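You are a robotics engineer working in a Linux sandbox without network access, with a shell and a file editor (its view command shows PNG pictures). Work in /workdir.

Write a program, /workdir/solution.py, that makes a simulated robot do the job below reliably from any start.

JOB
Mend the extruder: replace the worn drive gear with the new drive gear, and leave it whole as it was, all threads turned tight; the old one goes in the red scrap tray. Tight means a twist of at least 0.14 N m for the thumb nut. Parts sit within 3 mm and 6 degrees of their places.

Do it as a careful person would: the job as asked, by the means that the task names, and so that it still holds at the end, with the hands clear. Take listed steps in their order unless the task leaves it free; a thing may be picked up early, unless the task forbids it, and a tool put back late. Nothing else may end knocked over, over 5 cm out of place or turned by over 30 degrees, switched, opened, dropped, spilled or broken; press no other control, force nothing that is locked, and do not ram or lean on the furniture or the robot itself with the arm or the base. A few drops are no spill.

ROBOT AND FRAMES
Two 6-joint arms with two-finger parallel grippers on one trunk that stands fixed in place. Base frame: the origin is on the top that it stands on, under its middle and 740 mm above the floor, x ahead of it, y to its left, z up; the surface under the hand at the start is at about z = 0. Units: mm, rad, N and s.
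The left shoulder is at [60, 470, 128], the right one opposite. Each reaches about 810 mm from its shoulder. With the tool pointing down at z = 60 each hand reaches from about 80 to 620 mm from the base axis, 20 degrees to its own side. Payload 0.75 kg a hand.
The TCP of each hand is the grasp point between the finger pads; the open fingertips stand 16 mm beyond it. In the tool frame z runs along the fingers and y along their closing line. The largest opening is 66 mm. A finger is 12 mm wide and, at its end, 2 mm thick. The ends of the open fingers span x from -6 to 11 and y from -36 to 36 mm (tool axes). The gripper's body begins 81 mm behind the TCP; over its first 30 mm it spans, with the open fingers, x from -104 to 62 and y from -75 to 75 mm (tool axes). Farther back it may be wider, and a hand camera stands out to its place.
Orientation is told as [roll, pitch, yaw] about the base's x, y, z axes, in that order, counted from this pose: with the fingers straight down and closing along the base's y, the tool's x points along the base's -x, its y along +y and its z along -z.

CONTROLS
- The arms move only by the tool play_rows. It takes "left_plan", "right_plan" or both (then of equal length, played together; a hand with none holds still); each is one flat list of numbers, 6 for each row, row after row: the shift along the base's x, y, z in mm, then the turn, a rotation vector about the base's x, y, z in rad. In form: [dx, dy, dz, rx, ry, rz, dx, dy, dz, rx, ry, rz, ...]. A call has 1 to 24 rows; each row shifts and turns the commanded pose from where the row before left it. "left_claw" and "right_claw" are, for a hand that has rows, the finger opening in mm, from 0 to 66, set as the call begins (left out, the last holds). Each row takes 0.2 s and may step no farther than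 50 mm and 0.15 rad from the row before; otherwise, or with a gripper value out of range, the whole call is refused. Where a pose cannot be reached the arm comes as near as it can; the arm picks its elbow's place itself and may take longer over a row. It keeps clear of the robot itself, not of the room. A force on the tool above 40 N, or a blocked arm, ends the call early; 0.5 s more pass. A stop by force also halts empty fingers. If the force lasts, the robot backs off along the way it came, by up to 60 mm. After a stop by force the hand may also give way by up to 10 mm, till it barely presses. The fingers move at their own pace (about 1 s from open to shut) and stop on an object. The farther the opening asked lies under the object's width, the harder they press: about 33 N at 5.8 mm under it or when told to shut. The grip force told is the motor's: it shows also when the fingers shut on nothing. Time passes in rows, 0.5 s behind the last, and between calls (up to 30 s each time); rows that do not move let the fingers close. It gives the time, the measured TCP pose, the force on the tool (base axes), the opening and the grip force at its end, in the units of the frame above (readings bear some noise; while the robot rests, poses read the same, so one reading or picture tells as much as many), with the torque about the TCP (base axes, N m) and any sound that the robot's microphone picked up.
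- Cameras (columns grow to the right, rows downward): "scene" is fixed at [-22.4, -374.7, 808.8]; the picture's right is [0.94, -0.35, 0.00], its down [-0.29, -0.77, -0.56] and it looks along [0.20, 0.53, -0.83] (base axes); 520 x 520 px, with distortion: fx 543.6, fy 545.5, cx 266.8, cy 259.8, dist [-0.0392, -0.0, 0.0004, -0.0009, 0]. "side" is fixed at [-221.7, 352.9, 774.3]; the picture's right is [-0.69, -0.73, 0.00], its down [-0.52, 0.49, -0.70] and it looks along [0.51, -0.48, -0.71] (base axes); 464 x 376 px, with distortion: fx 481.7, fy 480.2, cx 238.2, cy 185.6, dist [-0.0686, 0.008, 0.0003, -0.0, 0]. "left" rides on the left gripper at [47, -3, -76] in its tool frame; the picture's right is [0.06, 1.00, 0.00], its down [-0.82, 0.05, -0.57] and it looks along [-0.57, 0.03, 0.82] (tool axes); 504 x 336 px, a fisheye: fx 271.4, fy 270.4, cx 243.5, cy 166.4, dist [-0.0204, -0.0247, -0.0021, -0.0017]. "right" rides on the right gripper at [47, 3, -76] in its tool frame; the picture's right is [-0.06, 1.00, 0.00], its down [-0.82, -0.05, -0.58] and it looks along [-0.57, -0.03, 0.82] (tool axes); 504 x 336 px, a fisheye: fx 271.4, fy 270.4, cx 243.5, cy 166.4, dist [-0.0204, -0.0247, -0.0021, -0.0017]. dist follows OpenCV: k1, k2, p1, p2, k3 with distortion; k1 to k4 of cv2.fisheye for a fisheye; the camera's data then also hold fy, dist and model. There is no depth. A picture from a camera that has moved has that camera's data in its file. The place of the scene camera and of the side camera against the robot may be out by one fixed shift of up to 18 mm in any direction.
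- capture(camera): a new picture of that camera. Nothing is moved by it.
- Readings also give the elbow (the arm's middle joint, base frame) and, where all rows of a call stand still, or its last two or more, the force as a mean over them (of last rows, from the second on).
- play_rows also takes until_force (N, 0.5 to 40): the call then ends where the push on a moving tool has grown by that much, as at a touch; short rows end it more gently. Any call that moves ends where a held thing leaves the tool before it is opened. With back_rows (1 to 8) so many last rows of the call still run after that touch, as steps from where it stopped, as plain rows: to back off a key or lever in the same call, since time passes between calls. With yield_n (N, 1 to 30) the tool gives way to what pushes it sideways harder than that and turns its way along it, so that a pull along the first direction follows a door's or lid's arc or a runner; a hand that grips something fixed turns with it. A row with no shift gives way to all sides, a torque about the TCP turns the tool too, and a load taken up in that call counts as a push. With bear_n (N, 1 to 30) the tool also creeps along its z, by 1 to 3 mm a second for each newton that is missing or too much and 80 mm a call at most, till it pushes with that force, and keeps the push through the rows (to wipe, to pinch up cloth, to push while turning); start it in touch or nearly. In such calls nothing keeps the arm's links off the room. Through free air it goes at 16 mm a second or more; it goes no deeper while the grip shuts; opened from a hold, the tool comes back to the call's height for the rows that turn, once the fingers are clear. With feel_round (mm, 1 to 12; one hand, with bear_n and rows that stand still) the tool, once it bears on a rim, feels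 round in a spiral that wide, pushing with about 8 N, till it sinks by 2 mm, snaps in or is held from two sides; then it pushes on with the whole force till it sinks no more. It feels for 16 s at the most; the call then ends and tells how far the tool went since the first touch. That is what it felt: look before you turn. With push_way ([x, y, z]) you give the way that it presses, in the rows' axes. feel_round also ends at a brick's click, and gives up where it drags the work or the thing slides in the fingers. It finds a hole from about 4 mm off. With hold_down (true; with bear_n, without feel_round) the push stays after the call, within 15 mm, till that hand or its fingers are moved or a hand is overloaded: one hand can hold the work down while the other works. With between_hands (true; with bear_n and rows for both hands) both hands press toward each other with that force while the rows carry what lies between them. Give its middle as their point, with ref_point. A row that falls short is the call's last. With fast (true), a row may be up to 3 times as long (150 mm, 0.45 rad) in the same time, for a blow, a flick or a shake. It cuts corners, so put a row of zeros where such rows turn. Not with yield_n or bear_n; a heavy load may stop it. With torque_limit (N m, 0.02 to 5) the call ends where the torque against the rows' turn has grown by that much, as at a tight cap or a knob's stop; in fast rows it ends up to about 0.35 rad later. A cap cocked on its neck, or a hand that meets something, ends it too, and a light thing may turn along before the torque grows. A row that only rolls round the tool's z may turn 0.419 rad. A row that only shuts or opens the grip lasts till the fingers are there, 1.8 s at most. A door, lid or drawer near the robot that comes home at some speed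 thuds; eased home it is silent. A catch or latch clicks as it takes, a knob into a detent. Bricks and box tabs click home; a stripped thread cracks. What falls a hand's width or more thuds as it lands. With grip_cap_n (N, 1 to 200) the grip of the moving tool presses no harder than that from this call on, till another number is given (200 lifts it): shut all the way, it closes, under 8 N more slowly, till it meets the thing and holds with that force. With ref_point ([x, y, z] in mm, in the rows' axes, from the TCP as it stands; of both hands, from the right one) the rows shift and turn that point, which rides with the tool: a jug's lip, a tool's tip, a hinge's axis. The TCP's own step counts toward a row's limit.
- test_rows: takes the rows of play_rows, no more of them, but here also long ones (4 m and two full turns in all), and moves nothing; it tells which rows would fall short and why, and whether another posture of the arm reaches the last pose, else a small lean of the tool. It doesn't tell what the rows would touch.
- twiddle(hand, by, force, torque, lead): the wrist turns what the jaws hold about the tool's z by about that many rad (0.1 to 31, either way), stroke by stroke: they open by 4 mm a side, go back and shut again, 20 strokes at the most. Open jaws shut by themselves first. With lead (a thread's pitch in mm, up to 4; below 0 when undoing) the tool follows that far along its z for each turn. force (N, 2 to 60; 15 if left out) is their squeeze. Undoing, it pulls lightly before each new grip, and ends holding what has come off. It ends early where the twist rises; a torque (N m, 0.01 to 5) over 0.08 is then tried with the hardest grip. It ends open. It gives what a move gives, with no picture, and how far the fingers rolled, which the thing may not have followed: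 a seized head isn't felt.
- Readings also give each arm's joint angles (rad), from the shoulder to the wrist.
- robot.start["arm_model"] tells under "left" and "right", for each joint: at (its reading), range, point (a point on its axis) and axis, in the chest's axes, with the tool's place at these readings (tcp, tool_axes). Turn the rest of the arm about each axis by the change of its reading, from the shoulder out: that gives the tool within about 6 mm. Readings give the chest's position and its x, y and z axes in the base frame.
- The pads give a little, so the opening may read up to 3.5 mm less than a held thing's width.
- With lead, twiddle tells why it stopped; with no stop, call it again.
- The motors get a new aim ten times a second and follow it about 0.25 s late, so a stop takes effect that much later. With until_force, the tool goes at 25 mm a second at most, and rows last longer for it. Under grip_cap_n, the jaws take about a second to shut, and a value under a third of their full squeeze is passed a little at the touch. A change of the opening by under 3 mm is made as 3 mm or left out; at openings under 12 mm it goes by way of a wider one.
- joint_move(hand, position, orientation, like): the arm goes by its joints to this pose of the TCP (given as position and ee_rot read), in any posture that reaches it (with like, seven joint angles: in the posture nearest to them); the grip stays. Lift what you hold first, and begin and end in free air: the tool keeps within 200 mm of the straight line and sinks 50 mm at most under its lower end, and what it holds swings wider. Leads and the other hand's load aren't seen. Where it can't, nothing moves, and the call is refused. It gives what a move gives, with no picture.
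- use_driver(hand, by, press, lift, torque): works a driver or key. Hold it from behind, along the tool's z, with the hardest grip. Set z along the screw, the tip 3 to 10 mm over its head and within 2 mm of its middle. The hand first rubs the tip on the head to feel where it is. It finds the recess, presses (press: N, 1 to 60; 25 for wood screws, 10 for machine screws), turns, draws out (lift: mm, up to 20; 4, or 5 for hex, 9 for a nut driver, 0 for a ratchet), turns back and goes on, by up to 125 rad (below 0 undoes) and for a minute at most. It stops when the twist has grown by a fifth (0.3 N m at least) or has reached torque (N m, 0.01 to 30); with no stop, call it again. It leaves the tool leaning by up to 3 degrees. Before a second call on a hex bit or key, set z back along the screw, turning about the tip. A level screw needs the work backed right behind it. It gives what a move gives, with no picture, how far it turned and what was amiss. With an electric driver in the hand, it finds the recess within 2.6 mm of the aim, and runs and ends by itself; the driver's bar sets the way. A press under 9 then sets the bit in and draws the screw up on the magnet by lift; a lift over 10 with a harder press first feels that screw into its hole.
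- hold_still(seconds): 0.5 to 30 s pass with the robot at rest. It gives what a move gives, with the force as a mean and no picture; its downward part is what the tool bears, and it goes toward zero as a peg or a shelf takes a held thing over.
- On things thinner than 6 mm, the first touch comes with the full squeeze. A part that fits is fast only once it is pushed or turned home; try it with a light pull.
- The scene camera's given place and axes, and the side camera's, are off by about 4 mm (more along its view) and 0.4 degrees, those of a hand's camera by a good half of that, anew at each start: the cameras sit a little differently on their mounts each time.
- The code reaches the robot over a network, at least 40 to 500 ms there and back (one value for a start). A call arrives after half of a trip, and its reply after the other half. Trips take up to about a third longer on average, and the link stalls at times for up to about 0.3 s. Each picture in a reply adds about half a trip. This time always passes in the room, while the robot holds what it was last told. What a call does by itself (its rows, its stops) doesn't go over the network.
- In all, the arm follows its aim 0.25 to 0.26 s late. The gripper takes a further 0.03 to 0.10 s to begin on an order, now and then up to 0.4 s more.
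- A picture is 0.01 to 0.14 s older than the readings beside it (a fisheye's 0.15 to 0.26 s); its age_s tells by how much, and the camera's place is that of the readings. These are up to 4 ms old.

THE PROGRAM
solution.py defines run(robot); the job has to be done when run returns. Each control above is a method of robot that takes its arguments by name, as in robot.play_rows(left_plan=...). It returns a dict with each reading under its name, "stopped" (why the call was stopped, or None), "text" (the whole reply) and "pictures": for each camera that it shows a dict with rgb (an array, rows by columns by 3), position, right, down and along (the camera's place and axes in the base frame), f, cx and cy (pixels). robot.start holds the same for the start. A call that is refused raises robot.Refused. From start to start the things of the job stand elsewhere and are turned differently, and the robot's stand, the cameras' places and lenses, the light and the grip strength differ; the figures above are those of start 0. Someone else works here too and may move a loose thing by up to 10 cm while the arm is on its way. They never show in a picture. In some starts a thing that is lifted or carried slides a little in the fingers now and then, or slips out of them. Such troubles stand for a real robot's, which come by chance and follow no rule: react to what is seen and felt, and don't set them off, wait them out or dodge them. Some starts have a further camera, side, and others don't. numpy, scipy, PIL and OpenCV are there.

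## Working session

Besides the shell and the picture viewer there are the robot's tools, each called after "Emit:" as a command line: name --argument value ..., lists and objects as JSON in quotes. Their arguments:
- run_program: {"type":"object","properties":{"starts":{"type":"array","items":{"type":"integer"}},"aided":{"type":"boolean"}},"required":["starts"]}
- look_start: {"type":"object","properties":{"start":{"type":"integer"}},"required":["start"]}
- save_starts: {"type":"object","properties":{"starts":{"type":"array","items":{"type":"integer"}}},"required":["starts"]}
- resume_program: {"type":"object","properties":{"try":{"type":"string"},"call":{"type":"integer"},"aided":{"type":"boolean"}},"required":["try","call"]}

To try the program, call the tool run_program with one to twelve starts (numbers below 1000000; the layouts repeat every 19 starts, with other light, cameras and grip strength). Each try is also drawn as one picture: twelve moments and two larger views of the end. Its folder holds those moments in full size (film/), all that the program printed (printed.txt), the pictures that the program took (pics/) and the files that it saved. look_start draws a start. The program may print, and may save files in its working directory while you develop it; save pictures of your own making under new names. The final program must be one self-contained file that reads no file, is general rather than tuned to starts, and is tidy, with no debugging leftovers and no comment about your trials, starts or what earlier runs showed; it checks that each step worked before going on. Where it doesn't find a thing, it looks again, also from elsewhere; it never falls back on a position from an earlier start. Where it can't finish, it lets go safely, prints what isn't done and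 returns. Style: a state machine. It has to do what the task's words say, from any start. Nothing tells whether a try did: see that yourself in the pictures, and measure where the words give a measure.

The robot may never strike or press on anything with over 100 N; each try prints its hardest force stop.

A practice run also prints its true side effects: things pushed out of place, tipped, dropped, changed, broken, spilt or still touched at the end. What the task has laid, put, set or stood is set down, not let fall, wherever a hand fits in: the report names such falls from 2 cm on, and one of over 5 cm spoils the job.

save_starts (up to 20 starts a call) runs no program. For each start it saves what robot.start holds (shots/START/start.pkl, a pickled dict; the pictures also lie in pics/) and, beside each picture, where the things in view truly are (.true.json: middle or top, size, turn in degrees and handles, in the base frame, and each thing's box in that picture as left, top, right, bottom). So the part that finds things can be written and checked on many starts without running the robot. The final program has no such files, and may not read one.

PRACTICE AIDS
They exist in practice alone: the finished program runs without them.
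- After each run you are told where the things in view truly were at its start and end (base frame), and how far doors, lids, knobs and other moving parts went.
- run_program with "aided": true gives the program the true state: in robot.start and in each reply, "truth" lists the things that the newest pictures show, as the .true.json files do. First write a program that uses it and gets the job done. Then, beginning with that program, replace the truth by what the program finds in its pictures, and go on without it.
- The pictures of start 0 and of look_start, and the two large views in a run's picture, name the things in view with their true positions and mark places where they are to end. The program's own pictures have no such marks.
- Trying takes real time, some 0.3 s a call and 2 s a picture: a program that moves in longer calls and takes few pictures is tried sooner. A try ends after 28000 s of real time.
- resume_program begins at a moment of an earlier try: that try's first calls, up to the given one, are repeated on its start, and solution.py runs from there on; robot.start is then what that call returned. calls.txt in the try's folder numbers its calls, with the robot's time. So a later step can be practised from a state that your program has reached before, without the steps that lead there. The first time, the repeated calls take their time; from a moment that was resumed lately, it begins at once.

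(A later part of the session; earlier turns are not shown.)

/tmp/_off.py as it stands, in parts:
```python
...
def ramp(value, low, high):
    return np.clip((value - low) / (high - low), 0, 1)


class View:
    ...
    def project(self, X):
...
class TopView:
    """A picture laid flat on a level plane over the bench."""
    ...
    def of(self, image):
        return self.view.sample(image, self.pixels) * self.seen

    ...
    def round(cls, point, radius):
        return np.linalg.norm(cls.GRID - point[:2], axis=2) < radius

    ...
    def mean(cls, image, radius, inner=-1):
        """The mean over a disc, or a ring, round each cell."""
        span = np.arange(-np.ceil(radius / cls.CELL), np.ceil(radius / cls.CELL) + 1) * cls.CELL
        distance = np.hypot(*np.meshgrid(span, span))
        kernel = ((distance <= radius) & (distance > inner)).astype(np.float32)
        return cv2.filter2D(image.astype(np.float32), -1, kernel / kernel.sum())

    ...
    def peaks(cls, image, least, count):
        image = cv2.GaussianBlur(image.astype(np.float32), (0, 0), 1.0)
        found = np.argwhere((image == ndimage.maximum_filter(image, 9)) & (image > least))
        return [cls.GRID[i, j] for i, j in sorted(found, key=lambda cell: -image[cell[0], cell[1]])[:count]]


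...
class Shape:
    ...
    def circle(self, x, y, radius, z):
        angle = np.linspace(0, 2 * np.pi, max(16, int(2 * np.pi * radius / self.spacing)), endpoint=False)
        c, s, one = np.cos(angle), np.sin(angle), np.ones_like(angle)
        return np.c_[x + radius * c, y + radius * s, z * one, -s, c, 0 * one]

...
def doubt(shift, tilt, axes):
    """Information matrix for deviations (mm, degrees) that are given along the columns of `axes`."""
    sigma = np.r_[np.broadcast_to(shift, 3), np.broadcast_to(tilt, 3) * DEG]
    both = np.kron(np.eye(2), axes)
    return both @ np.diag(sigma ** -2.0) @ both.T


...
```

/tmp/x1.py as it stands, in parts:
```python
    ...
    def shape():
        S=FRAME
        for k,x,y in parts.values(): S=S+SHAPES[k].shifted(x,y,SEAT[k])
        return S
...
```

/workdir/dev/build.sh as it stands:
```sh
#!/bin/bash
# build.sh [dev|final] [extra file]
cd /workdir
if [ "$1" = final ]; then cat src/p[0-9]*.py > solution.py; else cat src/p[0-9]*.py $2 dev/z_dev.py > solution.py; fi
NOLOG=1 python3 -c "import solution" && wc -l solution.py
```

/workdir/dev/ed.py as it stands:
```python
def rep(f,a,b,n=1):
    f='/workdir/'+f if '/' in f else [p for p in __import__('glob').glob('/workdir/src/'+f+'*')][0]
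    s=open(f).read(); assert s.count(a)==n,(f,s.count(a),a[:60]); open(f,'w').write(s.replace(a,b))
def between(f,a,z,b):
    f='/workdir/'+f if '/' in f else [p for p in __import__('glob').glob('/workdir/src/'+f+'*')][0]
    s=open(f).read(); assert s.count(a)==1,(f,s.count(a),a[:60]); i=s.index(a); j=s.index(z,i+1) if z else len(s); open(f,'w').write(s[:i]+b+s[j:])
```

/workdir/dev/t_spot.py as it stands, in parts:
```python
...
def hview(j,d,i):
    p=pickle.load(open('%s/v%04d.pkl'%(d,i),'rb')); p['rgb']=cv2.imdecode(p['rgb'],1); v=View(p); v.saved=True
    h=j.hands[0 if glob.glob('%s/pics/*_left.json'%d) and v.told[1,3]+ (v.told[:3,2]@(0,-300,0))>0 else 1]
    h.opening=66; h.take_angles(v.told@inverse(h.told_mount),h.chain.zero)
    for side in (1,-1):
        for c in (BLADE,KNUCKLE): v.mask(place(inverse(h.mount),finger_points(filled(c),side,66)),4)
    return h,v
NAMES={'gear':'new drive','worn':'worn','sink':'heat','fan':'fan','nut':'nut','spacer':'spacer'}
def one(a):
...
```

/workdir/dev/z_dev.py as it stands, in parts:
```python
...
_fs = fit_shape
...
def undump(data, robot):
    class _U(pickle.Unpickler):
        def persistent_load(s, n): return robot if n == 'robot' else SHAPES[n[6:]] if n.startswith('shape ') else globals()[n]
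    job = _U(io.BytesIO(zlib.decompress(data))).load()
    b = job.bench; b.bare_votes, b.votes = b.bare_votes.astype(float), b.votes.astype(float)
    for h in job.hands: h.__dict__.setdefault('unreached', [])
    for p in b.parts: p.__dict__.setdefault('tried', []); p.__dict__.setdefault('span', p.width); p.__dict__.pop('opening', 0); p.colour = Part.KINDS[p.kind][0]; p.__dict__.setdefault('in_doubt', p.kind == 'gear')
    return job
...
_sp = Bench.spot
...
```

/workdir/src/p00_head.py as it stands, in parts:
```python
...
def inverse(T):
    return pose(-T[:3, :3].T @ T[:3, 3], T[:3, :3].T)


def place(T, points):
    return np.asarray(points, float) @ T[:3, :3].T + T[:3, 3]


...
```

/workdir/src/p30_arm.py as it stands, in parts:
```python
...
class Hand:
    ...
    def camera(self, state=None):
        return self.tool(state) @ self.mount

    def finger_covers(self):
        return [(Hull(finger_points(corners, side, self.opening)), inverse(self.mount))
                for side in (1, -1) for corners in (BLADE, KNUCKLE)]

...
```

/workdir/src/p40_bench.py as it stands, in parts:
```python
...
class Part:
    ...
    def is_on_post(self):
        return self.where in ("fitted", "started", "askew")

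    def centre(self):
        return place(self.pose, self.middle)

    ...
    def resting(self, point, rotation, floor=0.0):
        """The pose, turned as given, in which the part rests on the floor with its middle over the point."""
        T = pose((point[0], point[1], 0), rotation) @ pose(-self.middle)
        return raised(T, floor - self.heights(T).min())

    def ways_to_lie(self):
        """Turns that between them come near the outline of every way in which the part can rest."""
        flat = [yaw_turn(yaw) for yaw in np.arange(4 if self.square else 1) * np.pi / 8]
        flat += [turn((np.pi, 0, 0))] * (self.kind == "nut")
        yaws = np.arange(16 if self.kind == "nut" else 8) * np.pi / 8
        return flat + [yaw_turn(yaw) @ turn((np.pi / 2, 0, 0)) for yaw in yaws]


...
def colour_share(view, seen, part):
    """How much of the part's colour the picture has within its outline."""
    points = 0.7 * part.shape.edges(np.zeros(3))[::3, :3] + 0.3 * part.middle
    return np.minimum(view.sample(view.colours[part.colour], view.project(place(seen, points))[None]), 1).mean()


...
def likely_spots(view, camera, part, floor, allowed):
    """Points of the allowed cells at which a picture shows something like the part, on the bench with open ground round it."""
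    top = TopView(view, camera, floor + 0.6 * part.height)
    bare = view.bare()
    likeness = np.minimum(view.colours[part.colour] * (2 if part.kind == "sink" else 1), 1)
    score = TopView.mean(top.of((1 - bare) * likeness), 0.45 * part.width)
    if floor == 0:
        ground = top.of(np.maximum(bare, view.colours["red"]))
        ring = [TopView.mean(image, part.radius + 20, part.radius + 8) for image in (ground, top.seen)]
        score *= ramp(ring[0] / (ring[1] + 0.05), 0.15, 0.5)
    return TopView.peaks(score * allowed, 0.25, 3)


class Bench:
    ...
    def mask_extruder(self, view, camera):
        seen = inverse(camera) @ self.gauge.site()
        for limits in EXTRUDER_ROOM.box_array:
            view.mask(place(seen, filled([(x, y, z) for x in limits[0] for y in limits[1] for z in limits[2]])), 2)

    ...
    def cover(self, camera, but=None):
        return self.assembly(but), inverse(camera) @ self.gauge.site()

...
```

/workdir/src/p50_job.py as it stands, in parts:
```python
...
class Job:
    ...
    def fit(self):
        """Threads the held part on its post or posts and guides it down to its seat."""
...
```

```bash
cd /workdir; cat dev/z_dev.py; echo ------; cat dev/t_spot.py; echo ------; cat dev/off.py; echo -----; cat dev/x_drop.py; echo ----; cat dev/lg.sh dev/resume.sh; ls runs
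```

```text
# ---------------------------------------------------------------- development hooks (not in the final file)
import pickle, time, inspect, os, re
np.set_printoptions(suppress=True, linewidth=220, precision=2)
_LOG = open('log.txt', 'w') if os.environ.get('NOLOG') is None else open('/dev/null', 'w')
_N = {'call': 0, 'pic': 0, 'fit': 0, 't': 0}
_STOP = [1e9]
class Halt(BaseException): pass
def say(*a): print('[%d %.0f]' % (_N['call'], _N['t']), *a, file=_LOG, flush=True)
def six(d): return np.r_[d[:3], d[3:] / DEG]
class Spy:
    def __init__(s, r): s.r = r; s.start = r.start; s.Refused = r.Refused; s.truth = None
    def __getattr__(s, n):
        f = getattr(s.r, n)
        def g(**k):
            rep = f(**k); _N['call'] += 1; _N['t'] = rep.get('t', _N['t'])
            if n == 'hold_still': pass
            if n == 'capture':
                _N['pic'] += 1; s.truth = rep.get('truth')
                for p in rep['pictures'].values(): p['id'] = _N['call']; p['truth'] = s.truth
            if rep.get('stopped'): say('STOPPED', rep['stopped'])
            for line in rep.get('text', '').split('\n'):
                if any(w in line for w in ('sound', 'heard', 'click', 'thud', 'crack', 'short', 'slid')): say('TEXT', line[:200])
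            return rep
        return g
_vi = View.__init__
def _vinit(s, p):
    _vi(s, p); s.picture = p; s.saved = False
View.__init__ = _vinit
def keep(view):
    if not view.saved:
        p = dict(view.picture); p['rgb'] = cv2.imencode('.png', np.asarray(p['rgb'], np.uint8))[1]
        pickle.dump(p, open('v%04d.pkl' % p.get('id', 0), 'wb')); view.saved = True
_fs = fit_shape
def fit_shape(view, shape, expected, prior, reach=0, covers=(), pivot=(0, 0, 0)):
    fit = _fs(view, shape, expected, prior, reach, covers, pivot)
    if _N.get('quiet'): return fit
    keep(view); _N['fit'] += 1
    name = ([k for k, v in SHAPES.items() if v is shape] + ['frame' if len(shape.boxes) > 6 else 'other'])[0]
    sh = lambda s: ('S', s.boxes, s.rods, s.marks, s.spacing) if isinstance(s, Shape) else ('H', s.planes)
    pickle.dump((view.picture.get('id', 0), name, sh(shape), expected, prior, reach, [(sh(c), w) for c, w in covers], pivot, fit.seen, fit.agreement), open('fits.pkl', 'ab'))
    say('  fit', _N['fit'], name, 'ag %.2f n %d' % (fit.agreement, fit.count), 'moved', six(difference(fit.seen @ pose(pivot), expected @ pose(pivot))).round(1))
    return fit
_mv = Hand.move
def _move(s, *t, **k):
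    _mv(s, *t, **k); say('  move', s.side[0], inspect.stack()[1].function, t[-1][:3, 3].round(1), 'miss', six(s.miss(t[-1])).round(1), 'F', s.force, 'op', s.opening)
Hand.move = _move
_gr = Hand.grip
def _grip(s, o):
    _gr(s, o); say('  grip', o, '->', s.opening, s.squeeze, 'F', s.force)
Hand.grip = _grip
_ro = Hand.roll
def _roll(s, a, *b, **k):
    q = s.wrist(); _ro(s, a, *b, **k); say('  roll %.2f got %.2f' % (a, s.wrist() - q), k, 'at', s.tool()[:3, 3].round(1), 'F', s.force, 'M', s.moment, 'op', s.opening)
Hand.roll = _roll
import zlib, copy, io
class _P(pickle.Pickler):
    def persistent_id(s, o):
        if isinstance(o, type) and o.__name__ in ('Job', 'Hand', 'Gauge', 'Chain', 'Part', 'Bench', 'Shape'): return o.__name__
        if isinstance(o, Spy): return 'robot'
        for k, v in SHAPES.items():
            if o is v: return 'shape ' + k
def dump(job, name):
    b = job.bench; v = b.bare_votes, b.votes
    try:
        b.bare_votes, b.votes = [x.astype(np.float16) for x in v]
        f = io.BytesIO(); _P(f, 2).dump(job)
        open('job_%04d_%s.z' % (_N['call'], name), 'wb').write(zlib.compress(f.getvalue()))
    except Exception as e: say('dump failed', e)
    b.bare_votes, b.votes = v
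def undump(data, robot):
    class _U(pickle.Unpickler):
        def persistent_load(s, n): return robot if n == 'robot' else SHAPES[n[6:]] if n.startswith('shape ') else globals()[n]
    job = _U(io.BytesIO(zlib.decompress(data))).load()
    b = job.bench; b.bare_votes, b.votes = b.bare_votes.astype(float), b.votes.astype(float)
    for h in job.hands: h.__dict__.setdefault('unreached', [])
    for p in b.parts: p.__dict__.setdefault('tried', []); p.__dict__.setdefault('span', p.width); p.__dict__.pop('opening', 0); p.colour = Part.KINDS[p.kind][0]; p.__dict__.setdefault('in_doubt', p.kind == 'gear')
    return job
def _state(name):
    f = getattr(Job, name)
    def g(s, *a):
        p = s.part
        if _N['call'] > _STOP[0]: raise Halt()
        say('STATE', name, p and (p.name, p.where))
        if name not in ('recover', 'finish', 'give_up', 'prepare', 'locate', 'survey'): dump(s, name)
        try: return f(s, *a)
        except Exception as e:
            say('TROUBLE', name, type(e).__name__, e); print('T@%d %s: %s' % (_N['call'], name, re.sub('the .* arm was stopped: (stopped in row)?', '', str(e))[:60])); raise
    g.__name__ = name; setattr(Job, name, g)
for _n in 'prepare locate survey search search_tray unscrew lift_off pick_up set_down scrap fit screw_on check_seat inspect recover finish give_up'.split():
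    if hasattr(Job, _n): _state(_n)
_ch = Job.check_hold
def _check(s, p, *a):
    _ch(s, p, *a); say('  hold', p.name, p.centre().round(1), 'lean %.1f' % (upright_lean(p.pose) / DEG))
Job.check_hold = _check
_is = Job.is_seated
def _seated(s, p):
    r = _is(s, p); say('  seated', p.name, r, p.offset); return r
Job.is_seated = _seated
_sh = Hand.seek_hole
def _seek(s):
    a = s.tool()[:3, 3]; _sh(s); say('  seek went', s.tool()[:3, 3] - a, 'F', s.force)
Hand.seek_hole = _seek
_fl = fit_loose
def fit_loose(view, camera, part, T, covers, reach, **k):
    _N['quiet'] = reach < 16
    r = _fl(view, camera, part, T, covers, reach, **k); _N['quiet'] = False; return r
_sp = Bench.spot
def _spot(s, view, camera, covers, part, *a):
    r = _sp(s, view, camera, covers, part, *a); keep(view)
    say('  spot', part.name, a, 'view', view.picture.get('id'), None if r[0] is None else (place(r[0], part.middle).round(1), r[0][:3, 2].round(2)), '%.2f' % r[1]); return r
Bench.spot = _spot
_cs = Job.check_side
def _side(part, signs):
    say('  side', part.name, part.in_doubt, [(bool(a), round(float(b), 2), bool(c)) for a, b, c in signs]); _cs(part, signs)
Job.check_side = staticmethod(_side)
_gi = Job.grip_on
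def _gripon(s, hand, part, T):
    if s.robot.truth and not part.is_on_post():
        t = min(s.robot.truth, key=lambda t: np.linalg.norm(np.array(t.get('centre', (1e3, 0, 0))) - place(T, part.middle)))
        say('  TRUE', t['name'], t['centre'], t.get('tilt'), 'thought', place(T, part.middle).round(1), round(np.degrees(np.arccos(np.clip(T[2, 2], -1, 1)))))
    _gi(s, hand, part, T)
Job.grip_on = _gripon
_fi = Job.finish
def _finish(s):
    _fi(s)
    T = {}
    for n in ('scene', 'side', 'left', 'right'):
        if n in s.robot.start['pictures']:
            for t in s.robot.capture(camera=n).get('truth') or []: T[t['name'], tuple(t.get('centre', ()))] = t
    bad = [(t['name'], t['tilt']) for t in T.values() if t.get('tilt', 0) > 3 and any(w in t['name'] for w in ('new', 'sink', 'fan', 'nut'))]
    if bad: print('TILTED', bad)
_finish.__name__ = 'finish'; Job.finish = _finish
_run = run
def run(robot):
    try:
        if 'RESUME' in globals():
            import base64
            _N['call'] = RESUME[0]; job = undump(base64.b64decode(RESUME[2]), Spy(robot)); job.prepare = getattr(job, RESUME[1])
            _STOP[0] = RESUME[3]; job.run()
        else: _run(Spy(robot))
    except Halt: pass
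    except Exception:
        import traceback; t = traceback.format_exc(); say(t); print('CRASH', ' | '.join(l.strip() for l in t.strip().split('\n')[-5:] if '~~' not in l and '^^' not in l)[-330:])
------
"""offline test of Bench.spot on logged search views"""
import sys,re,time; sys.path.insert(0,'/workdir/dev')
import off; from off import *
from multiprocessing import Pool
off.keep=lambda v:None; off.say=lambda *a:None
def hview(j,d,i):
    p=pickle.load(open('%s/v%04d.pkl'%(d,i),'rb')); p['rgb']=cv2.imdecode(p['rgb'],1); v=View(p); v.saved=True
    h=j.hands[0 if glob.glob('%s/pics/*_left.json'%d) and v.told[1,3]+ (v.told[:3,2]@(0,-300,0))>0 else 1]
    h.opening=66; h.take_angles(v.told@inverse(h.told_mount),h.chain.zero)
    for side in (1,-1):
        for c in (BLADE,KNUCKLE): v.mask(place(inverse(h.mount),finger_points(filled(c),side,66)),4)
    return h,v
NAMES={'gear':'new drive','worn':'worn','sink':'heat','fan':'fan','nut':'nut','spacer':'spacer'}
def one(a):
    d,i,kinds=a; f=[f for f in sorted(glob.glob(d+'/job_*.z')) if int(f.split('job_')[1][:4])<=i][-1]; out=[]
    for k in kinds:
        j=undump(open(f,'rb').read(),None); h,v=hview(j,d,i); cam=h.camera()
        p=next((p for p in j.bench.parts if p.kind==k and p.where=='lost'),None) or next((p for p in j.bench.parts if p.kind==k and not p.is_on_post()),None) or next(p for p in j.bench.parts if p.kind==k)
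        tr=[np.array(t['centre']) for t in v.picture['truth'] if NAMES[k] in t['name'] and t['centre'][2]<30]
        tr=[t for t in tr if not any(np.linalg.norm(o.centre()-t)<10 for o in j.bench.loose_parts(p))]
        p.where='lost'; p.not_at=[]; t0=time.time(); T,ag=off._sp(j.bench,v,cam,h.finger_covers(),p)
        err=min([np.linalg.norm(place(T,p.middle)-t) for t in tr]+[999]) if T is not None else 999
        vis=False
        for t in tr:
            tv=TopView(v,cam,t[2]); c=TopView.round(t,p.radius); vis|=bool(tv.seen[c].all() and np.linalg.norm(cam[:3,3]-t)<330)
        out.append((k,d[14:],i,vis,round(float(ag),2),round(float(err)),None if T is None else place(T,p.middle).round(),time.time()-t0))
    return out
if __name__=='__main__':
    rng=np.random.default_rng(1); jobs=[]
    for d in sorted(glob.glob('/workdir/runs/02[1-9]_*')):
        ids=[int(m) for m in re.findall(r'spot .* view (\d+)',open(d+'/log.txt').read()) if int(m)>70]
        jobs+=[(d,i,sys.argv[2].split(',')) for i in sorted(rng.permutation(sorted(set(ids)))[:int(sys.argv[1])])]
    R=sum(Pool(2).map(one,jobs),[])
    for k in sys.argv[2].split(','):
        r=[x for x in R if x[0]==k]; vis=[x for x in r if x[3]]
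        print(k,'views',len(r),'visible',len(vis),'found',sum(x[4]>.65 and x[5]<12 for x in vis),'time %.1f'%np.mean([x[7] for x in r]))
        print('   missed',[(x[1],int(x[2]),x[4],x[5]) for x in vis if not(x[4]>.65 and x[5]<12)][:6]); print('   false',[(x[1],int(x[2]),x[4],x[5],x[6]) for x in r if x[4]>.55 and x[5]>=12][:6])
------
"""offline: load a dumped Job"""
import os,sys,glob,runpy
os.environ['NOLOG']='1'
_s=''.join(open(f).read() for f in sorted(glob.glob('/workdir/src/p[0-9]*.py')))+open('/workdir/dev/z_dev.py').read()
open('/tmp/_off.py','w').write(_s); exec(compile(_s,'/tmp/_off.py','exec'),globals())
def loadjob(run,call):
    return undump(open(sorted(glob.glob('/workdir/runs/%s/job_%04d_*.z'%(run,call)))[-1],'rb').read(),None)
-----

import inspect as _insp
_DROP = {'rng': None, 'job': None, 'left': None, 'n': 0}
_ji = Job.__init__
def _jinit(s, robot):
    _ji(s, robot); _DROP['job'] = s; _DROP['rng'] = np.random.default_rng(int(abs(robot.start['left_position'][0] * 1e3 + robot.start['right_position'][1] * 10)))
Job.__init__ = _jinit; Job.MOST_TROUBLES = 40; Job.MOST_STEPS = 500
_pl = Hand.play
def _play(s, commands, opening=None, **o):
    job, rng = _DROP['job'], _DROP['rng']; part = job and job.held_by(s)
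    names = [f.function for f in _insp.stack()[1:5]]
    if part and 'travel' in names and len(commands) > 8 and _DROP['n'] < DROPS and rng.random() < CHANCE:
        m = int(len(commands) * rng.uniform(*WHEN)); m = min(max(m, 1), len(commands) - 3); _DROP['n'] += 1
        _pl(s, commands[:m]); _pl(s, commands[m:m + 3], min(66, s.opening + 14)); s.restart_from_reading(); s.grip(0)
        s.stopped = 'DROP ' + part.name; say('DROP', part.name, s.tool()[:3, 3]); return
    _pl(s, commands, opening, **o)
Hand.play = _play
_rc = Job.recover
def _recover(s):
    if len(s.troubles) > 3 and len(set(s.troubles[-4:])) == 1: print('HALT'); raise Halt()
    return _rc(s)
Job.recover = _recover
----
#!/bin/bash
# lg.sh run_start from to
awk -v a=$2 -v b=$3 '{c=substr($1,2)+0; if ($1 ~ /^\[/ && c>=a && c<=b) print}' /workdir/runs/$1/log.txt | sed -e 's/\[ */[/g' -e 's/  */ /g' -e 's/ \]/]/g' -e 's/\([0-9]\)\. /\1 /g' -e 's/\([0-9]\)\.\]/\1]/g' -e 's/ [0-9]*\] / /' -e 's/^\[//' | cut -c1-${W:-150}
#!/bin/bash
# resume.sh run call [calls to run] [extra]: builds solution.py to go on from the state dumped at that call
cd /workdir; f=$(ls runs/$1/job_$(printf %04d $2)_*.z | tail -1); n=${f##*job_????_}; n=${n%.z}
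echo "RESUME = ($2, '$n', '$(base64 -w0 $f)', $2 + ${3:-100000})" > /tmp/_resume.py; [ -n "$4" ] && cat $4 >> /tmp/_resume.py
dev/build.sh dev /tmp/_resume.py; echo $f
002_start0
004_start0
005_start0
006_start0
006_start1
006_start12
006_start13
006_start18
006_start2
006_start3
006_start4
006_start5
006_start6
006_start8
006_start9
007_start0
007_start6
008_start0
008_start6
009_start0
009_start6
010_start11
010_start15
010_start16
010_start2
011_start11
011_start15
011_start2
012_start1
012_start10
012_start11
012_start18
012_start29
012_start4
012_start8
012_start9
013_start0
013_start5
014_start0
015_start1
015_start10
015_start11
015_start12
015_start2
015_start3
015_start4
015_start5
015_start6
015_start7
015_start8
015_start9
016_start1
017_start9
018_start9
019_start0
019_start10
019_start13
019_start14
019_start15
019_start16
019_start17
019_start18
019_start2
019_start3
019_start8
019_start9
020_start13
021_start0
021_start10
021_start14
021_start15
021_start16
021_start17
021_start18
021_start2
021_start3
021_start8
021_start9
022_start9
023_start14
024_start21
024_start22
024_start26
024_start29
024_start30
024_start35
```

```bash
cd /workdir; sed -i 's/R=sum(Pool(2).map(one,jobs),\[\])/print(len(jobs),"jobs",flush=True); R=sum(map(one,jobs),[])/' dev/t_spot.py; export OMP_NUM_THREADS=1 OPENBLAS_NUM_THREADS=1; time timeout 400 python3 dev/t_spot.py 2 sink
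```

```text
23 jobs
sink views 23 visible 0 found 0 time 4.8
   missed []
   false [('024_start26', 506, 0.63, 563, array([ 557., -166.,    6.]))]
real	1m53.421s
user	1m50.822s
sys	0m0.616s
```

```bash
cd /workdir; for s in 21 22 26 29 30 35; do echo == $s; grep -h "spot " runs/024_start$s/log.txt | awk '{c=substr($1,2)+0; if (c>70) print}' | sed -e 's/array//g' -e 's/  */ /g' | cut -c1-130 | awk 'NR<=9'; done
```

```text
== 21
[155 240] spot thumb nut view 155 (([ 309.9, -165.2, 7.5]), ([ 0., -0., -1.])) 0.95
[256 404] spot thumb nut view 256 (([ 197. , -207.1, 7.3]), ([0., 0., 1.])) 0.97
[326 501] spot spacer view 326 (([ 199.2, -181.4, 5.6]), ([0., 0., 1.])) 0.94
[474 716] spot new gear view 474 (([ 121.3, -126.5, 8.4]), ([0., 0., 1.])) 0.96
[499 754] spot new gear view 499 None 0.00
[502 757] spot new gear view 502 None 0.00
[505 761] spot new gear view 505 None 0.00
[508 767] spot new gear view 508 None 0.00
[512 777] spot new gear view 512 None 0.00
== 22
[259 412] spot thumb nut view 259 (([262.9, 297.6, 7. ]), ([0., 0., 1.])) 1.00
[323 500] spot spacer view 323 (([206. , 256.4, 5.7]), ([0., 0., 1.])) 0.93
[420 643] spot worn gear view 420 (([193.7, -16.8, 8.2]), ([ 0.76, -0.65, 0. ])) 0.39
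[423 647] spot worn gear view 423 (([ 133.1, -116.3, 12.6]), ([ 0.46, -0.89, 0. ])) 0.40
[426 652] spot worn gear view 426 (([ -52. , -101.5, 7.2]), ([0.64, 0.77, 0. ])) 0.50
[429 659] spot worn gear view 429 (([-83. , -97.4, 8.7]), ([0.79, 0.61, 0. ])) 0.47
[433 669] spot worn gear view 433 (([ 150.8, -418.5, 8.2]), ([ 1. , -0.04, 0. ])) 0.41
[436 674] spot worn gear view 436 (([189. , -12.8, 12.3]), ([ 0.75, -0.66, 0. ])) 0.36
[439 679] spot worn gear view 439 (([189.2, -16.9, 9.1]), ([ 0.95, -0.31, 0. ])) 0.52
== 26
[437 670] spot worn gear view 437 (([ 160.1, -412.2, 8.1]), ([ 0.05, -1. , 0. ])) 0.40
[440 674] spot worn gear view 440 (([157.8, 89.9, 7.6]), ([ 0.89, -0.46, 0. ])) 0.91
[470 725] spot worn gear view 470 (([187.5, -31.8, 11.9]), ([0.99, 0.14, 0. ])) 0.69
[497 771] spot new gear view 497 None 0.00
[500 774] spot new gear view 500 (([179.6, -32.5, 11.1]), ([0.98, 0.22, 0. ])) 0.51
[503 779] spot new gear view 503 (([179.5, -32.9, 11.2]), ([0.98, 0.2 , 0. ])) 0.55
[506 785] spot new gear view 506 (([180.6, -33.1, 11.2]), ([0.97, 0.23, 0. ])) 0.50
[510 796] spot new gear view 510 (([234.2, 32.7, 7.9]), ([0.99, 0.11, 0. ])) 0.74
== 29
[557 957] spot new gear view 557 (([306. , 190.7, 8.1]), ([0.76, 0.65, 0. ])) 0.95
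[673 1183] spot new gear view 673 (([321.4, 200. , 7.9]), ([0.74, 0.67, 0. ])) 0.88
[821 1458] spot new gear view 821 (([310.6, 187.5, 7.9]), ([ 1. , -0.03, 0. ])) 0.92
[829 1479] spot new gear view 829 None 0.00
[834 1495] spot new gear view 834 None 0.00
[837 1499] spot new gear view 837 (([335.1, 256.9, 7.8]), ([ 0.99, -0.15, 0. ])) 0.93
[901 1612] spot new gear view 901 (([311.2, 189.9, 7.6]), ([ 1. , -0.02, 0. ])) 0.90
[965 1728] spot new gear view 965 None 0.00
[968 1732] spot new gear view 968 None 0.00
== 30
[364 552] spot spacer view 364 (([ -45. , -188.4, 6.1]), ([ 0., -1., 0.])) 0.30
[367 556] spot spacer view 367 (([ -45.9, -260.9, 6. ]), ([ 0., -1., 0.])) 0.29
[370 560] spot spacer view 370 (([ 83.7, -190. , 5.6]), ([0., 0., 1.])) 0.92
[553 848] spot heat sink view 553 (([375.7, -23.1, 29. ]), ([ 0.72, -0.69, 0. ])) 0.29
[556 854] spot heat sink view 556 (([560. , -25.3, 25.2]), ([0.76, 0.65, 0. ])) 0.49
[559 860] spot heat sink view 559 (([358.5, 31.2, 29.1]), ([0.99, 0.11, 0. ])) 0.38
[562 866] spot heat sink view 562 (([364.2, 30.6, 28.7]), ([0.94, 0.34, 0. ])) 0.34
[566 879] spot heat sink view 566 (([392.4, 3.6, 10.2]), ([0., 0., 1.])) 0.27
[569 884] spot heat sink view 569 (([111.2, 364.8, 6.2]), ([0., 0., 1.])) 0.25
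== 35
[157 271] spot thumb nut view 157 (([222.1, -82.2, 7. ]), ([0., 0., 1.])) 0.87
[291 503] spot fan view 291 (([ 112.3, -241.7, 6.1]), ([0., 0., 1.])) 0.74
[471 793] spot new gear view 471 None 0.00
[474 797] spot new gear view 474 (([277.6, 129.1, 9.2]), ([0., 0., 1.])) 0.87
```

```bash
cd /workdir; cat > dev/t_spot2.py <<'E'
import sys; sys.path.insert(0,'/workdir/dev')
from t_spot import *
for a in sys.argv[1:]:
    run,kind,ids=a.split(':')
    for i in ids.split(','):
        r=one(('/workdir/runs/'+run,int(i),[kind]))[0]; print(r[:7],'%.1f'%r[7],flush=True)
E
export OMP_NUM_THREADS=1 OPENBLAS_NUM_THREADS=1; (timeout 500 python3 dev/t_spot2.py 024_start30:sink:553,556,559,562,566,569 024_start30:spacer:364,367,370 024_start35:fan:291 024_start35:nut:157 024_start35:gear:471,474 024_start21:nut:155,256 024_start21:spacer:326 > /tmp/a.txt 2>&1 &  timeout 500 python3 dev/t_spot2.py 024_start22:worn:420,423,426,429,433,436,439 024_start26:worn:437,440,470 024_start26:gear:497,500,503,506,510 024_start29:gear:557,673,821,829,834,837,901 > /tmp/b.txt 2>&1; wait); cat /tmp/a.txt /tmp/b.txt
```

```text
('sink', '024_start30', 553, False, 0.46, 305, array([501., -35.,  24.])) 6.5
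('sink', '024_start30', 556, False, 0.88, 1, array([203., -91.,   6.])) 4.4
('sink', '024_start30', 559, False, 0.24, 263, array([ -45., -177.,   26.])) 5.9
('sink', '024_start30', 562, False, 0.3, 331, array([ 526., -160.,   25.])) 5.8
('sink', '024_start30', 566, False, 0.33, 300, array([501., -81.,  25.])) 6.3
('sink', '024_start30', 569, False, 0.31, 243, array([-37., -54.,  25.])) 5.4
('spacer', '024_start30', 364, True, 0.3, 126, array([ -45., -188.,    6.])) 2.1
('spacer', '024_start30', 367, False, 0.29, 146, array([ -46., -264.,    6.])) 2.2
('spacer', '024_start30', 370, True, 0.33, 183, array([-45., -59.,   6.])) 2.5
('fan', '024_start35', 291, False, 0.74, 2, array([ 112., -242.,    6.])) 7.0
('nut', '024_start35', 157, True, 0.87, 2, array([222., -82.,   7.])) 3.8
('gear', '024_start35', 471, False, 0.4, 321, array([-43., 117.,   9.])) 1.0
('gear', '024_start35', 474, True, 0.87, 1, array([278., 129.,   9.])) 0.8
('nut', '024_start21', 155, True, 0.95, 5, array([ 310., -165.,    7.])) 1.5
('nut', '024_start21', 256, True, 0.97, 4, array([ 197., -207.,    7.])) 1.4
('spacer', '024_start21', 326, True, 0.94, 4, array([ 199., -181.,    6.])) 1.7
('worn', '024_start22', 420, False, 0.39, 999, array([194., -17.,   8.])) 2.5
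('worn', '024_start22', 423, False, 0.4, 999, array([ 133., -116.,   13.])) 2.1
('worn', '024_start22', 426, False, 0.62, 999, array([ -1., -65.,   8.])) 2.3
('worn', '024_start22', 429, False, 0.53, 999, array([-19., -68.,   8.])) 2.2
('worn', '024_start22', 433, False, 0.54, 999, array([-74., -62.,   7.])) 2.3
('worn', '024_start22', 436, False, 0.36, 999, array([189., -13.,  12.])) 2.4
('worn', '024_start22', 439, False, 0.47, 999, array([190., -17.,   9.])) 2.3
('worn', '024_start26', 437, False, 0.38, 501, array([ 156., -412.,   10.])) 2.5
('worn', '024_start26', 440, True, 0.91, 5, array([158.,  90.,   8.])) 2.3
('worn', '024_start26', 470, True, 0.45, 370, array([ 159., -402.,    7.])) 2.5
('gear', '024_start26', 497, False, 0.0, 999, None) 0.2
('gear', '024_start26', 500, False, 0.04, 89, array([176., -39.,  12.])) 1.2
('gear', '024_start26', 503, False, 0.0, 999, None) 1.2
('gear', '024_start26', 506, False, 0.0, 999, None) 1.0
('gear', '024_start26', 510, False, 0.75, 5, array([234.,  33.,   8.])) 0.7
('gear', '024_start29', 557, True, 0.95, 1, array([306., 191.,   8.])) 0.9
('gear', '024_start29', 673, True, 0.88, 1, array([321., 200.,   8.])) 0.8
('gear', '024_start29', 821, True, 0.92, 1, array([311., 187.,   8.])) 0.9
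('gear', '024_start29', 829, False, 0.0, 999, None) 0.2
('gear', '024_start29', 834, False, 0.0, 999, None) 0.2
('gear', '024_start29', 837, True, 0.93, 1, array([335., 257.,   8.])) 0.8
('gear', '024_start29', 901, True, 0.91, 1, array([311., 190.,   8.])) 0.9
```

```bash
cd /workdir; cat > /tmp/q.py <<'E'
import sys; sys.path.insert(0,'/workdir/dev')
from t_spot import *
ims=[]
for run,k,i in (('024_start30','spacer',370),('024_start30','spacer',364),('024_start26','worn',470),('024_start22','worn',426)):
    d='/workdir/runs/'+run
    f=[f for f in sorted(glob.glob(d+'/job_*.z')) if int(f.split('job_')[1][:4])<=i][-1]
    j=undump(open(f,'rb').read(),None); h,v=hview(j,d,i); cam=h.camera()
    p=next((p for p in j.bench.parts if p.kind==k and p.where=='lost'),None) or next((p for p in j.bench.parts if p.kind==k and not p.is_on_post()),None)
    tr=[(np.array(t['centre']),t.get('tilt')) for t in v.picture['truth'] if NAMES[k] in t['name']]
    print(run,k,i,tr,'site',j.gauge.state[:2],'tray',j.bench.tray[:2,3],p.where, p.not_at)
    im=v.rgb.astype(np.uint8).copy()
    for t,_ in tr:
        u=v.project(place(inverse(cam),t))[0]; cv2.circle(im,tuple(int(x) for x in u),16,(255,0,255),1)
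        if t[2]>30: continue
        for R in p.ways_to_lie()[:6]:
            T=p.resting(t,R,0); fit=off._fs(v,p.shape,inverse(cam)@T,doubt((4,4,1.5),(1,1,12),cam[:3,:3].T),5,h.finger_covers()+[j.bench.cover(cam)],p.middle)
            print('   ',round(fit.agreement,2),fit.count,round(colour_share(v,fit.seen,p),2))
    j.bench.mask_extruder(v,cam); print(likely_spots(v,cam,p,0,np.ones(TopView.GRID.shape[:2])))
    ims.append(im)
cv2.imwrite('/tmp/v.png',np.vstack([np.hstack(ims[:2]),np.hstack(ims[2:])])[...,::-1])
E
python3 /tmp/q.py
```

```text
024_start30 spacer 370 [(array([  81., -192.,    6.]), 0), (array([ 232., -173.,    6.]), 0)] site [255.08 -19.49] tray [361.69  17.43] loose []
    0.92 114 0.83
    0.58 111 0.86
    0.61 115 0.78
    0.74 115 0.8
    0.83 115 0.81
    0.71 114 0.81
    0.98 114 0.81
    0.64 114 0.8
    0.63 113 0.83
    0.76 112 0.91
    0.74 112 0.9
    0.67 110 0.85
[array([-44., -60.]), array([-44., -90.]), array([ -40., -274.])]
024_start30 spacer 364 [(array([  81., -192.,    6.]), 0), (array([ 232., -173.,    6.]), 0)] site [255.08 -19.49] tray [361.69  17.43] lost []
    0.95 114 0.8
    0.58 115 0.83
    0.71 115 0.79
    0.78 115 0.79
    0.76 115 0.8
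    0.67 115 0.79
    0.94 113 0.78
    0.54 114 0.73
    0.6 111 0.82
    0.71 72 0.91
    0.58 111 0.88
    0.62 114 0.76
[array([ -44., -214.]), array([ -44., -156.]), array([ -44., -188.])]
024_start26 worn 470 [(array([175., -33.,  11.]), 90)] site [259.24  80.26] tray [159.16 -21.34] scrapped []
    0.42 136 0.5
    0.39 137 0.49
    0.39 136 0.47
    0.25 136 0.37
    0.39 137 0.59
    0.81 106 0.63
[array([ 156., -406.]), array([540., -68.]), array([ 126., -432.])]
024_start22 worn 426 [(array([155.,  80.,  40.]), 0)] site [153.33  78.16] tray [160.78 -63.04] lost []
[array([246., 166.]), array([286., 166.]), array([244., 132.])]
```

View /tmp/v.png

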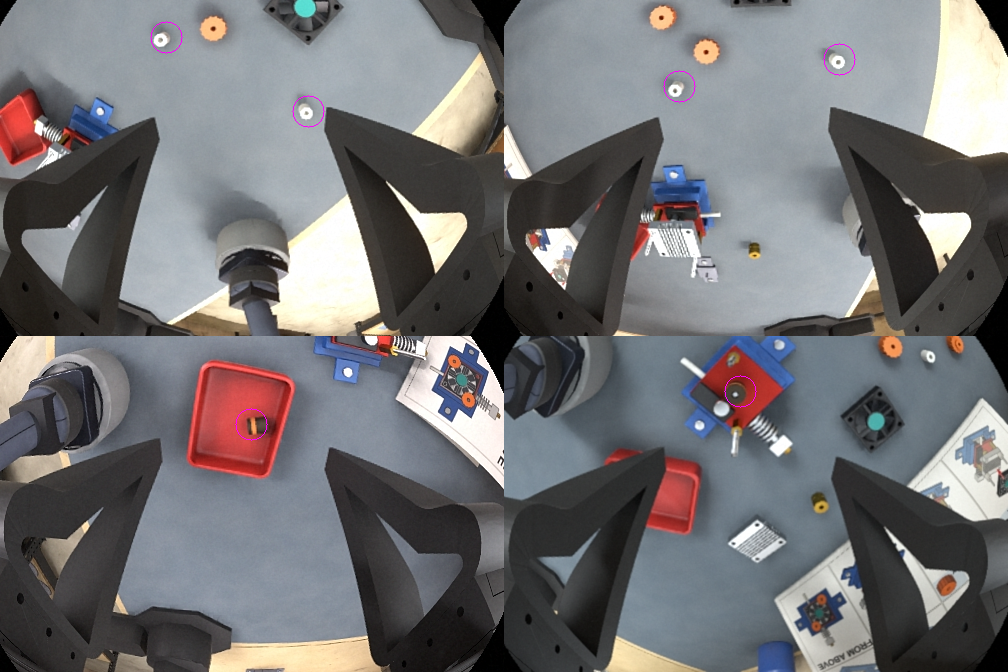

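```bash
cd /workdir; cat > /tmp/e.py <<'E'
import sys; sys.path.insert(0,'dev')
from ed import *
rep('p40','''    score = TopView.mean(top.of((1 - bare) * likeness), 0.45 * part.width)
    if floor == 0:
''','''    image = top.of((1 - bare) * likeness)
    score = TopView.mean(image, 0.45 * part.width)
    if floor == 0:
        score -= TopView.mean(image, part.radius + 14, part.radius + 5)
''')
rep('p40','''        ring = [TopView.mean(image, part.radius + 20, part.radius + 8) for image in (ground, top.seen)]''','''        ring = [TopView.mean(cells, part.radius + 20, part.radius + 8) for cells in (ground, top.seen)]''')
rep('p40','TopView.peaks(score * allowed, 0.25, 3)','TopView.peaks(score * allowed, 0.2, 3)')
E
python3 /tmp/e.py; export OMP_NUM_THREADS=1 OPENBLAS_NUM_THREADS=1; (timeout 500 python3 dev/t_spot2.py 024_start30:sink:553,556,559,562 024_start30:spacer:364,367,370 024_start35:fan:291 024_start35:nut:157 024_start35:gear:471,474 024_start21:nut:155,256 024_start21:spacer:326 > /tmp/a.txt 2>&1 &  timeout 500 python3 dev/t_spot2.py 024_start22:worn:420,423,426,429,433,436,439 024_start26:worn:437,440,470 024_start26:gear:510 024_start29:gear:557,673,821,837,901 > /tmp/b.txt 2>&1; wait); cat /tmp/a.txt /tmp/b.txt
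```

```text
('sink', '024_start30', 553, False, 0.51, 29, array([200., -69.,  25.])) 6.2
('sink', '024_start30', 556, False, 0.92, 2, array([203., -92.,   7.])) 5.8
('sink', '024_start30', 559, False, 0.24, 259, array([ -42., -174.,   25.])) 5.8
('sink', '024_start30', 562, False, 0.29, 328, array([497.,  52.,   6.])) 6.2
('spacer', '024_start30', 364, True, 0.28, 140, array([ -44., -129.,    7.])) 2.5
('spacer', '024_start30', 367, False, 0.3, 134, array([ -46., -235.,    6.])) 2.4
('spacer', '024_start30', 370, True, 0.92, 3, array([  84., -190.,    6.])) 1.8
('fan', '024_start35', 291, False, 0.74, 2, array([ 112., -242.,    6.])) 7.7
('nut', '024_start35', 157, True, 0.87, 2, array([222., -82.,   7.])) 3.8
('gear', '024_start35', 471, False, 0.0, 999, None) 0.3
('gear', '024_start35', 474, True, 0.87, 1, array([278., 129.,   9.])) 0.8
('nut', '024_start21', 155, True, 0.95, 5, array([ 310., -165.,    7.])) 1.5
('nut', '024_start21', 256, True, 0.97, 4, array([ 197., -207.,    7.])) 1.2
('spacer', '024_start21', 326, True, 0.94, 4, array([ 199., -181.,    6.])) 2.0
('worn', '024_start22', 420, False, 0.39, 999, array([194., -17.,   8.])) 2.4
('worn', '024_start22', 423, False, 0.52, 999, array([234., 206.,   8.])) 1.9
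('worn', '024_start22', 426, False, 0.5, 999, array([ -52., -102.,    7.])) 2.3
('worn', '024_start22', 429, False, 0.52, 999, array([-80., -94.,   8.])) 2.0
('worn', '024_start22', 433, False, 0.41, 999, array([ 151., -409.,    7.])) 2.4
('worn', '024_start22', 436, False, 0.36, 999, array([189., -13.,  12.])) 2.5
('worn', '024_start22', 439, False, 0.54, 999, array([189., -16.,   9.])) 1.9
('worn', '024_start26', 437, False, 0.45, 504, array([ 157., -415.,    9.])) 2.4
('worn', '024_start26', 440, True, 0.91, 5, array([158.,  90.,   8.])) 2.4
('worn', '024_start26', 470, True, 0.8, 5, array([180., -33.,  12.])) 2.5
('gear', '024_start26', 510, False, 0.75, 5, array([234.,  33.,   8.])) 1.7
('gear', '024_start29', 557, True, 0.95, 1, array([306., 191.,   8.])) 0.8
('gear', '024_start29', 673, True, 0.88, 1, array([322., 200.,   8.])) 0.8
('gear', '024_start29', 821, True, 0.92, 1, array([311., 187.,   8.])) 0.8
('gear', '024_start29', 837, True, 0.93, 1, array([335., 257.,   8.])) 0.8
('gear', '024_start29', 901, True, 0.91, 1, array([311., 190.,   8.])) 0.8
```

```bash
cd /workdir; cat > /tmp/e.py <<'E'
import sys; sys.path.insert(0,'dev')
from ed import *
rep('p40','ramp(ring[0] / (ring[1] + 0.05), 0.15, 0.5)','ramp(ring[0] / (ring[1] + 0.05), 0.1, 0.85)')
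rep('p40','TopView.peaks(score * allowed, 0.2, 3)','TopView.peaks(score * allowed, 0.12, 3)')
E
python3 /tmp/e.py; export OMP_NUM_THREADS=1 OPENBLAS_NUM_THREADS=1; (timeout 500 python3 dev/t_spot2.py 024_start30:sink:553,556 024_start30:spacer:364,367,370 024_start35:fan:291 024_start35:nut:157 024_start35:gear:471,474 024_start21:nut:155,256 024_start21:spacer:326 > /tmp/a.txt 2>&1 &  timeout 500 python3 dev/t_spot2.py 024_start22:worn:420,423,426,429,433,436,439 024_start26:worn:437,440,470 024_start26:gear:510 024_start29:gear:557,673,821,837,901 > /tmp/b.txt 2>&1; wait); cat /tmp/a.txt /tmp/b.txt
```

```text
('sink', '024_start30', 553, False, 0.51, 29, array([200., -69.,  25.])) 5.4
('sink', '024_start30', 556, False, 0.92, 2, array([203., -92.,   7.])) 5.6
('spacer', '024_start30', 364, True, 0.95, 3, array([  84., -191.,    6.])) 2.4
('spacer', '024_start30', 367, False, 0.3, 127, array([ -45., -196.,    6.])) 2.1
('spacer', '024_start30', 370, True, 0.92, 3, array([  84., -190.,    6.])) 2.3
('fan', '024_start35', 291, False, 0.74, 2, array([ 112., -242.,    6.])) 8.0
('nut', '024_start35', 157, True, 0.87, 2, array([222., -82.,   7.])) 3.6
('gear', '024_start35', 471, False, 0.06, 316, array([ 238., -184.,   13.])) 1.0
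('gear', '024_start35', 474, True, 0.87, 1, array([278., 129.,   9.])) 0.8
('nut', '024_start21', 155, True, 0.95, 5, array([ 310., -165.,    7.])) 3.3
('nut', '024_start21', 256, True, 0.97, 4, array([ 197., -207.,    7.])) 1.4
('spacer', '024_start21', 326, True, 0.94, 4, array([ 199., -181.,    6.])) 1.9
('worn', '024_start22', 420, False, 0.39, 999, array([194., -17.,   8.])) 2.6
('worn', '024_start22', 423, False, 0.52, 999, array([234., 206.,   8.])) 2.1
('worn', '024_start22', 426, False, 0.41, 999, array([265., 284.,   8.])) 2.3
('worn', '024_start22', 429, False, 0.36, 999, array([189., -13.,   8.])) 2.3
('worn', '024_start22', 433, False, 0.35, 999, array([ 150., -414.,    8.])) 1.7
('worn', '024_start22', 436, False, 0.31, 999, array([118., -28.,   8.])) 2.0
('worn', '024_start22', 439, False, 0.52, 999, array([277., 292.,   8.])) 2.1
('worn', '024_start26', 437, False, 0.44, 505, array([ 157., -416.,    9.])) 2.1
('worn', '024_start26', 440, True, 0.9, 5, array([158.,  90.,   8.])) 2.1
('worn', '024_start26', 470, True, 0.8, 5, array([180., -33.,  12.])) 2.2
('gear', '024_start26', 510, False, 0.75, 5, array([234.,  33.,   8.])) 1.7
('gear', '024_start29', 557, True, 0.95, 1, array([306., 191.,   8.])) 0.9
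('gear', '024_start29', 673, True, 0.88, 1, array([322., 200.,   8.])) 0.8
('gear', '024_start29', 821, True, 0.92, 1, array([311., 187.,   8.])) 0.9
('gear', '024_start29', 837, True, 0.93, 1, array([335., 257.,   8.])) 0.8
('gear', '024_start29', 901, True, 0.91, 1, array([311., 190.,   8.])) 0.8
```

```bash
cd /workdir; cat > dev/t_survey.py <<'E'
import sys; sys.path.insert(0,'/workdir/dev')
from t_spot import *
for d in sys.argv[1:]:
    fs=sorted(glob.glob(d+'/job_*.z'))
    if not fs: continue
    first=int(fs[0].split('job_')[1][:4])
    L=re.findall(r'spot new gear.* view (\d+) .* ([\d.]+)\n',open(d+'/log.txt').read()); L=[(int(a),b) for a,b in L if int(a)<=first]
    out=[]
    for i,old in L:
        j=undump(open(fs[0],'rb').read(),None); h,v=hview(j,d,i); p=j.gear; was=p.centre() if p.pose is not None else np.zeros(3); p.where='lost'
        T,ag=off._sp(j.bench,v,h.camera(),h.finger_covers(),p)
        if ag>0.4 or float(old)>0.4: out.append('%s>%.2f(%.0f)'%(old,ag,np.linalg.norm(place(T,p.middle)-was) if T is not None else -1))
    print(d[5:],*out,flush=True)
E
export OMP_NUM_THREADS=1 OPENBLAS_NUM_THREADS=1; (timeout 500 python3 dev/t_survey.py runs/021_* runs/020_* > /tmp/a.txt 2>&1 &  timeout 500 python3 dev/t_survey.py runs/024_* runs/015_start{1,4,5,6,7,11,12} > /tmp/b.txt 2>&1; wait); cat /tmp/a.txt /tmp/b.txt
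```

```text
021_start0 0.98>0.98(2) 0.99>0.99(3) 0.95>0.95(4) 0.85>0.80(7) 0.87>0.88(3) 0.70>0.70(5) 0.89>0.89(7)
021_start10 0.80>0.78(4) 0.81>0.79(1) 0.85>0.80(1) 0.00>0.82(3)
021_start14 1.00>1.00(4) 0.99>0.99(5) 0.95>0.96(6) 0.89>0.89(6) 0.95>0.95(6) 0.77>0.75(7) 0.85>0.87(12)
021_start15 0.97>0.97(2) 0.96>0.97(3) 0.98>0.94(4) 0.98>0.95(5) 0.98>0.98(2) 0.99>0.99(0)
021_start16 0.97>0.98(1) 0.96>0.96(2) 0.91>0.92(2) 0.97>0.97(2) 0.96>0.96(2) 0.95>0.95(1)
021_start17 0.99>0.99(1) 0.97>0.97(1) 0.98>0.97(2) 0.76>0.75(2) 0.99>0.98(1) 1.00>1.00(0) 0.93>0.93(1) 0.81>0.81(4)
021_start18 0.93>0.91(6) 0.95>0.95(3) 0.98>0.98(3) 0.73>0.61(11) 0.86>0.86(3) 0.93>0.93(5) 0.90>0.90(8) 0.90>0.91(14)
021_start2 0.00>0.52(474) 0.95>0.84(2) 0.94>0.91(3) 0.95>0.88(2) 0.99>0.99(0) 0.93>0.93(2)
021_start3 0.98>0.98(2) 0.99>0.99(2) 0.94>0.94(1) 0.98>0.97(2) 0.91>0.90(2) 0.99>0.99(1) 0.95>0.94(2) 0.89>0.79(5)
021_start8 0.98>0.98(5) 0.97>0.98(9) 0.93>0.60(8) 0.71>0.76(2) 0.94>0.83(3)
021_start9 0.98>0.98(4) 0.99>1.00(3) 0.77>0.84(7) 0.98>0.98(4) 0.97>0.97(4) 0.96>0.94(5) 0.89>0.80(6)
020_start13 0.97>0.97(2) 0.95>0.95(5) 0.91>0.91(7) 0.93>0.94(2) 0.99>0.98(0) 0.96>0.95(1) 0.95>0.87(6)
024_start21 0.00>0.41(478) 0.96>0.97(2) 0.81>0.80(2) 0.00>0.47(474) 0.72>0.71(4) 0.85>0.85(4) 0.63>0.88(9)
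024_start22 0.95>0.96(2) 0.91>0.93(1) 0.95>0.95(2) 0.92>0.93(3) 0.87>0.88(2) 0.98>0.98(0) 0.93>0.92(1) 0.95>0.95(6)
024_start26 0.99>0.99(1) 0.95>0.95(2) 0.87>0.89(3) 0.88>0.88(5) 0.89>0.89(9)
024_start29 0.89>0.89(3) 0.92>0.92(0) 0.78>0.81(2) 0.00>0.88(2)
024_start30 0.98>0.98(8) 1.00>1.00(9) 0.98>0.97(11) 0.87>0.88(13) 0.99>0.93(8) 0.99>0.99(10) 0.99>0.98(12) 0.86>0.86(14)
024_start35 0.97>0.97(1) 0.94>0.94(5) 0.91>0.91(2) 0.95>0.95(1) 0.92>0.92(1) 0.98>0.98(0)
```

```bash
cd /workdir; dev/build.sh dev
```

```text
2135 solution.py
```

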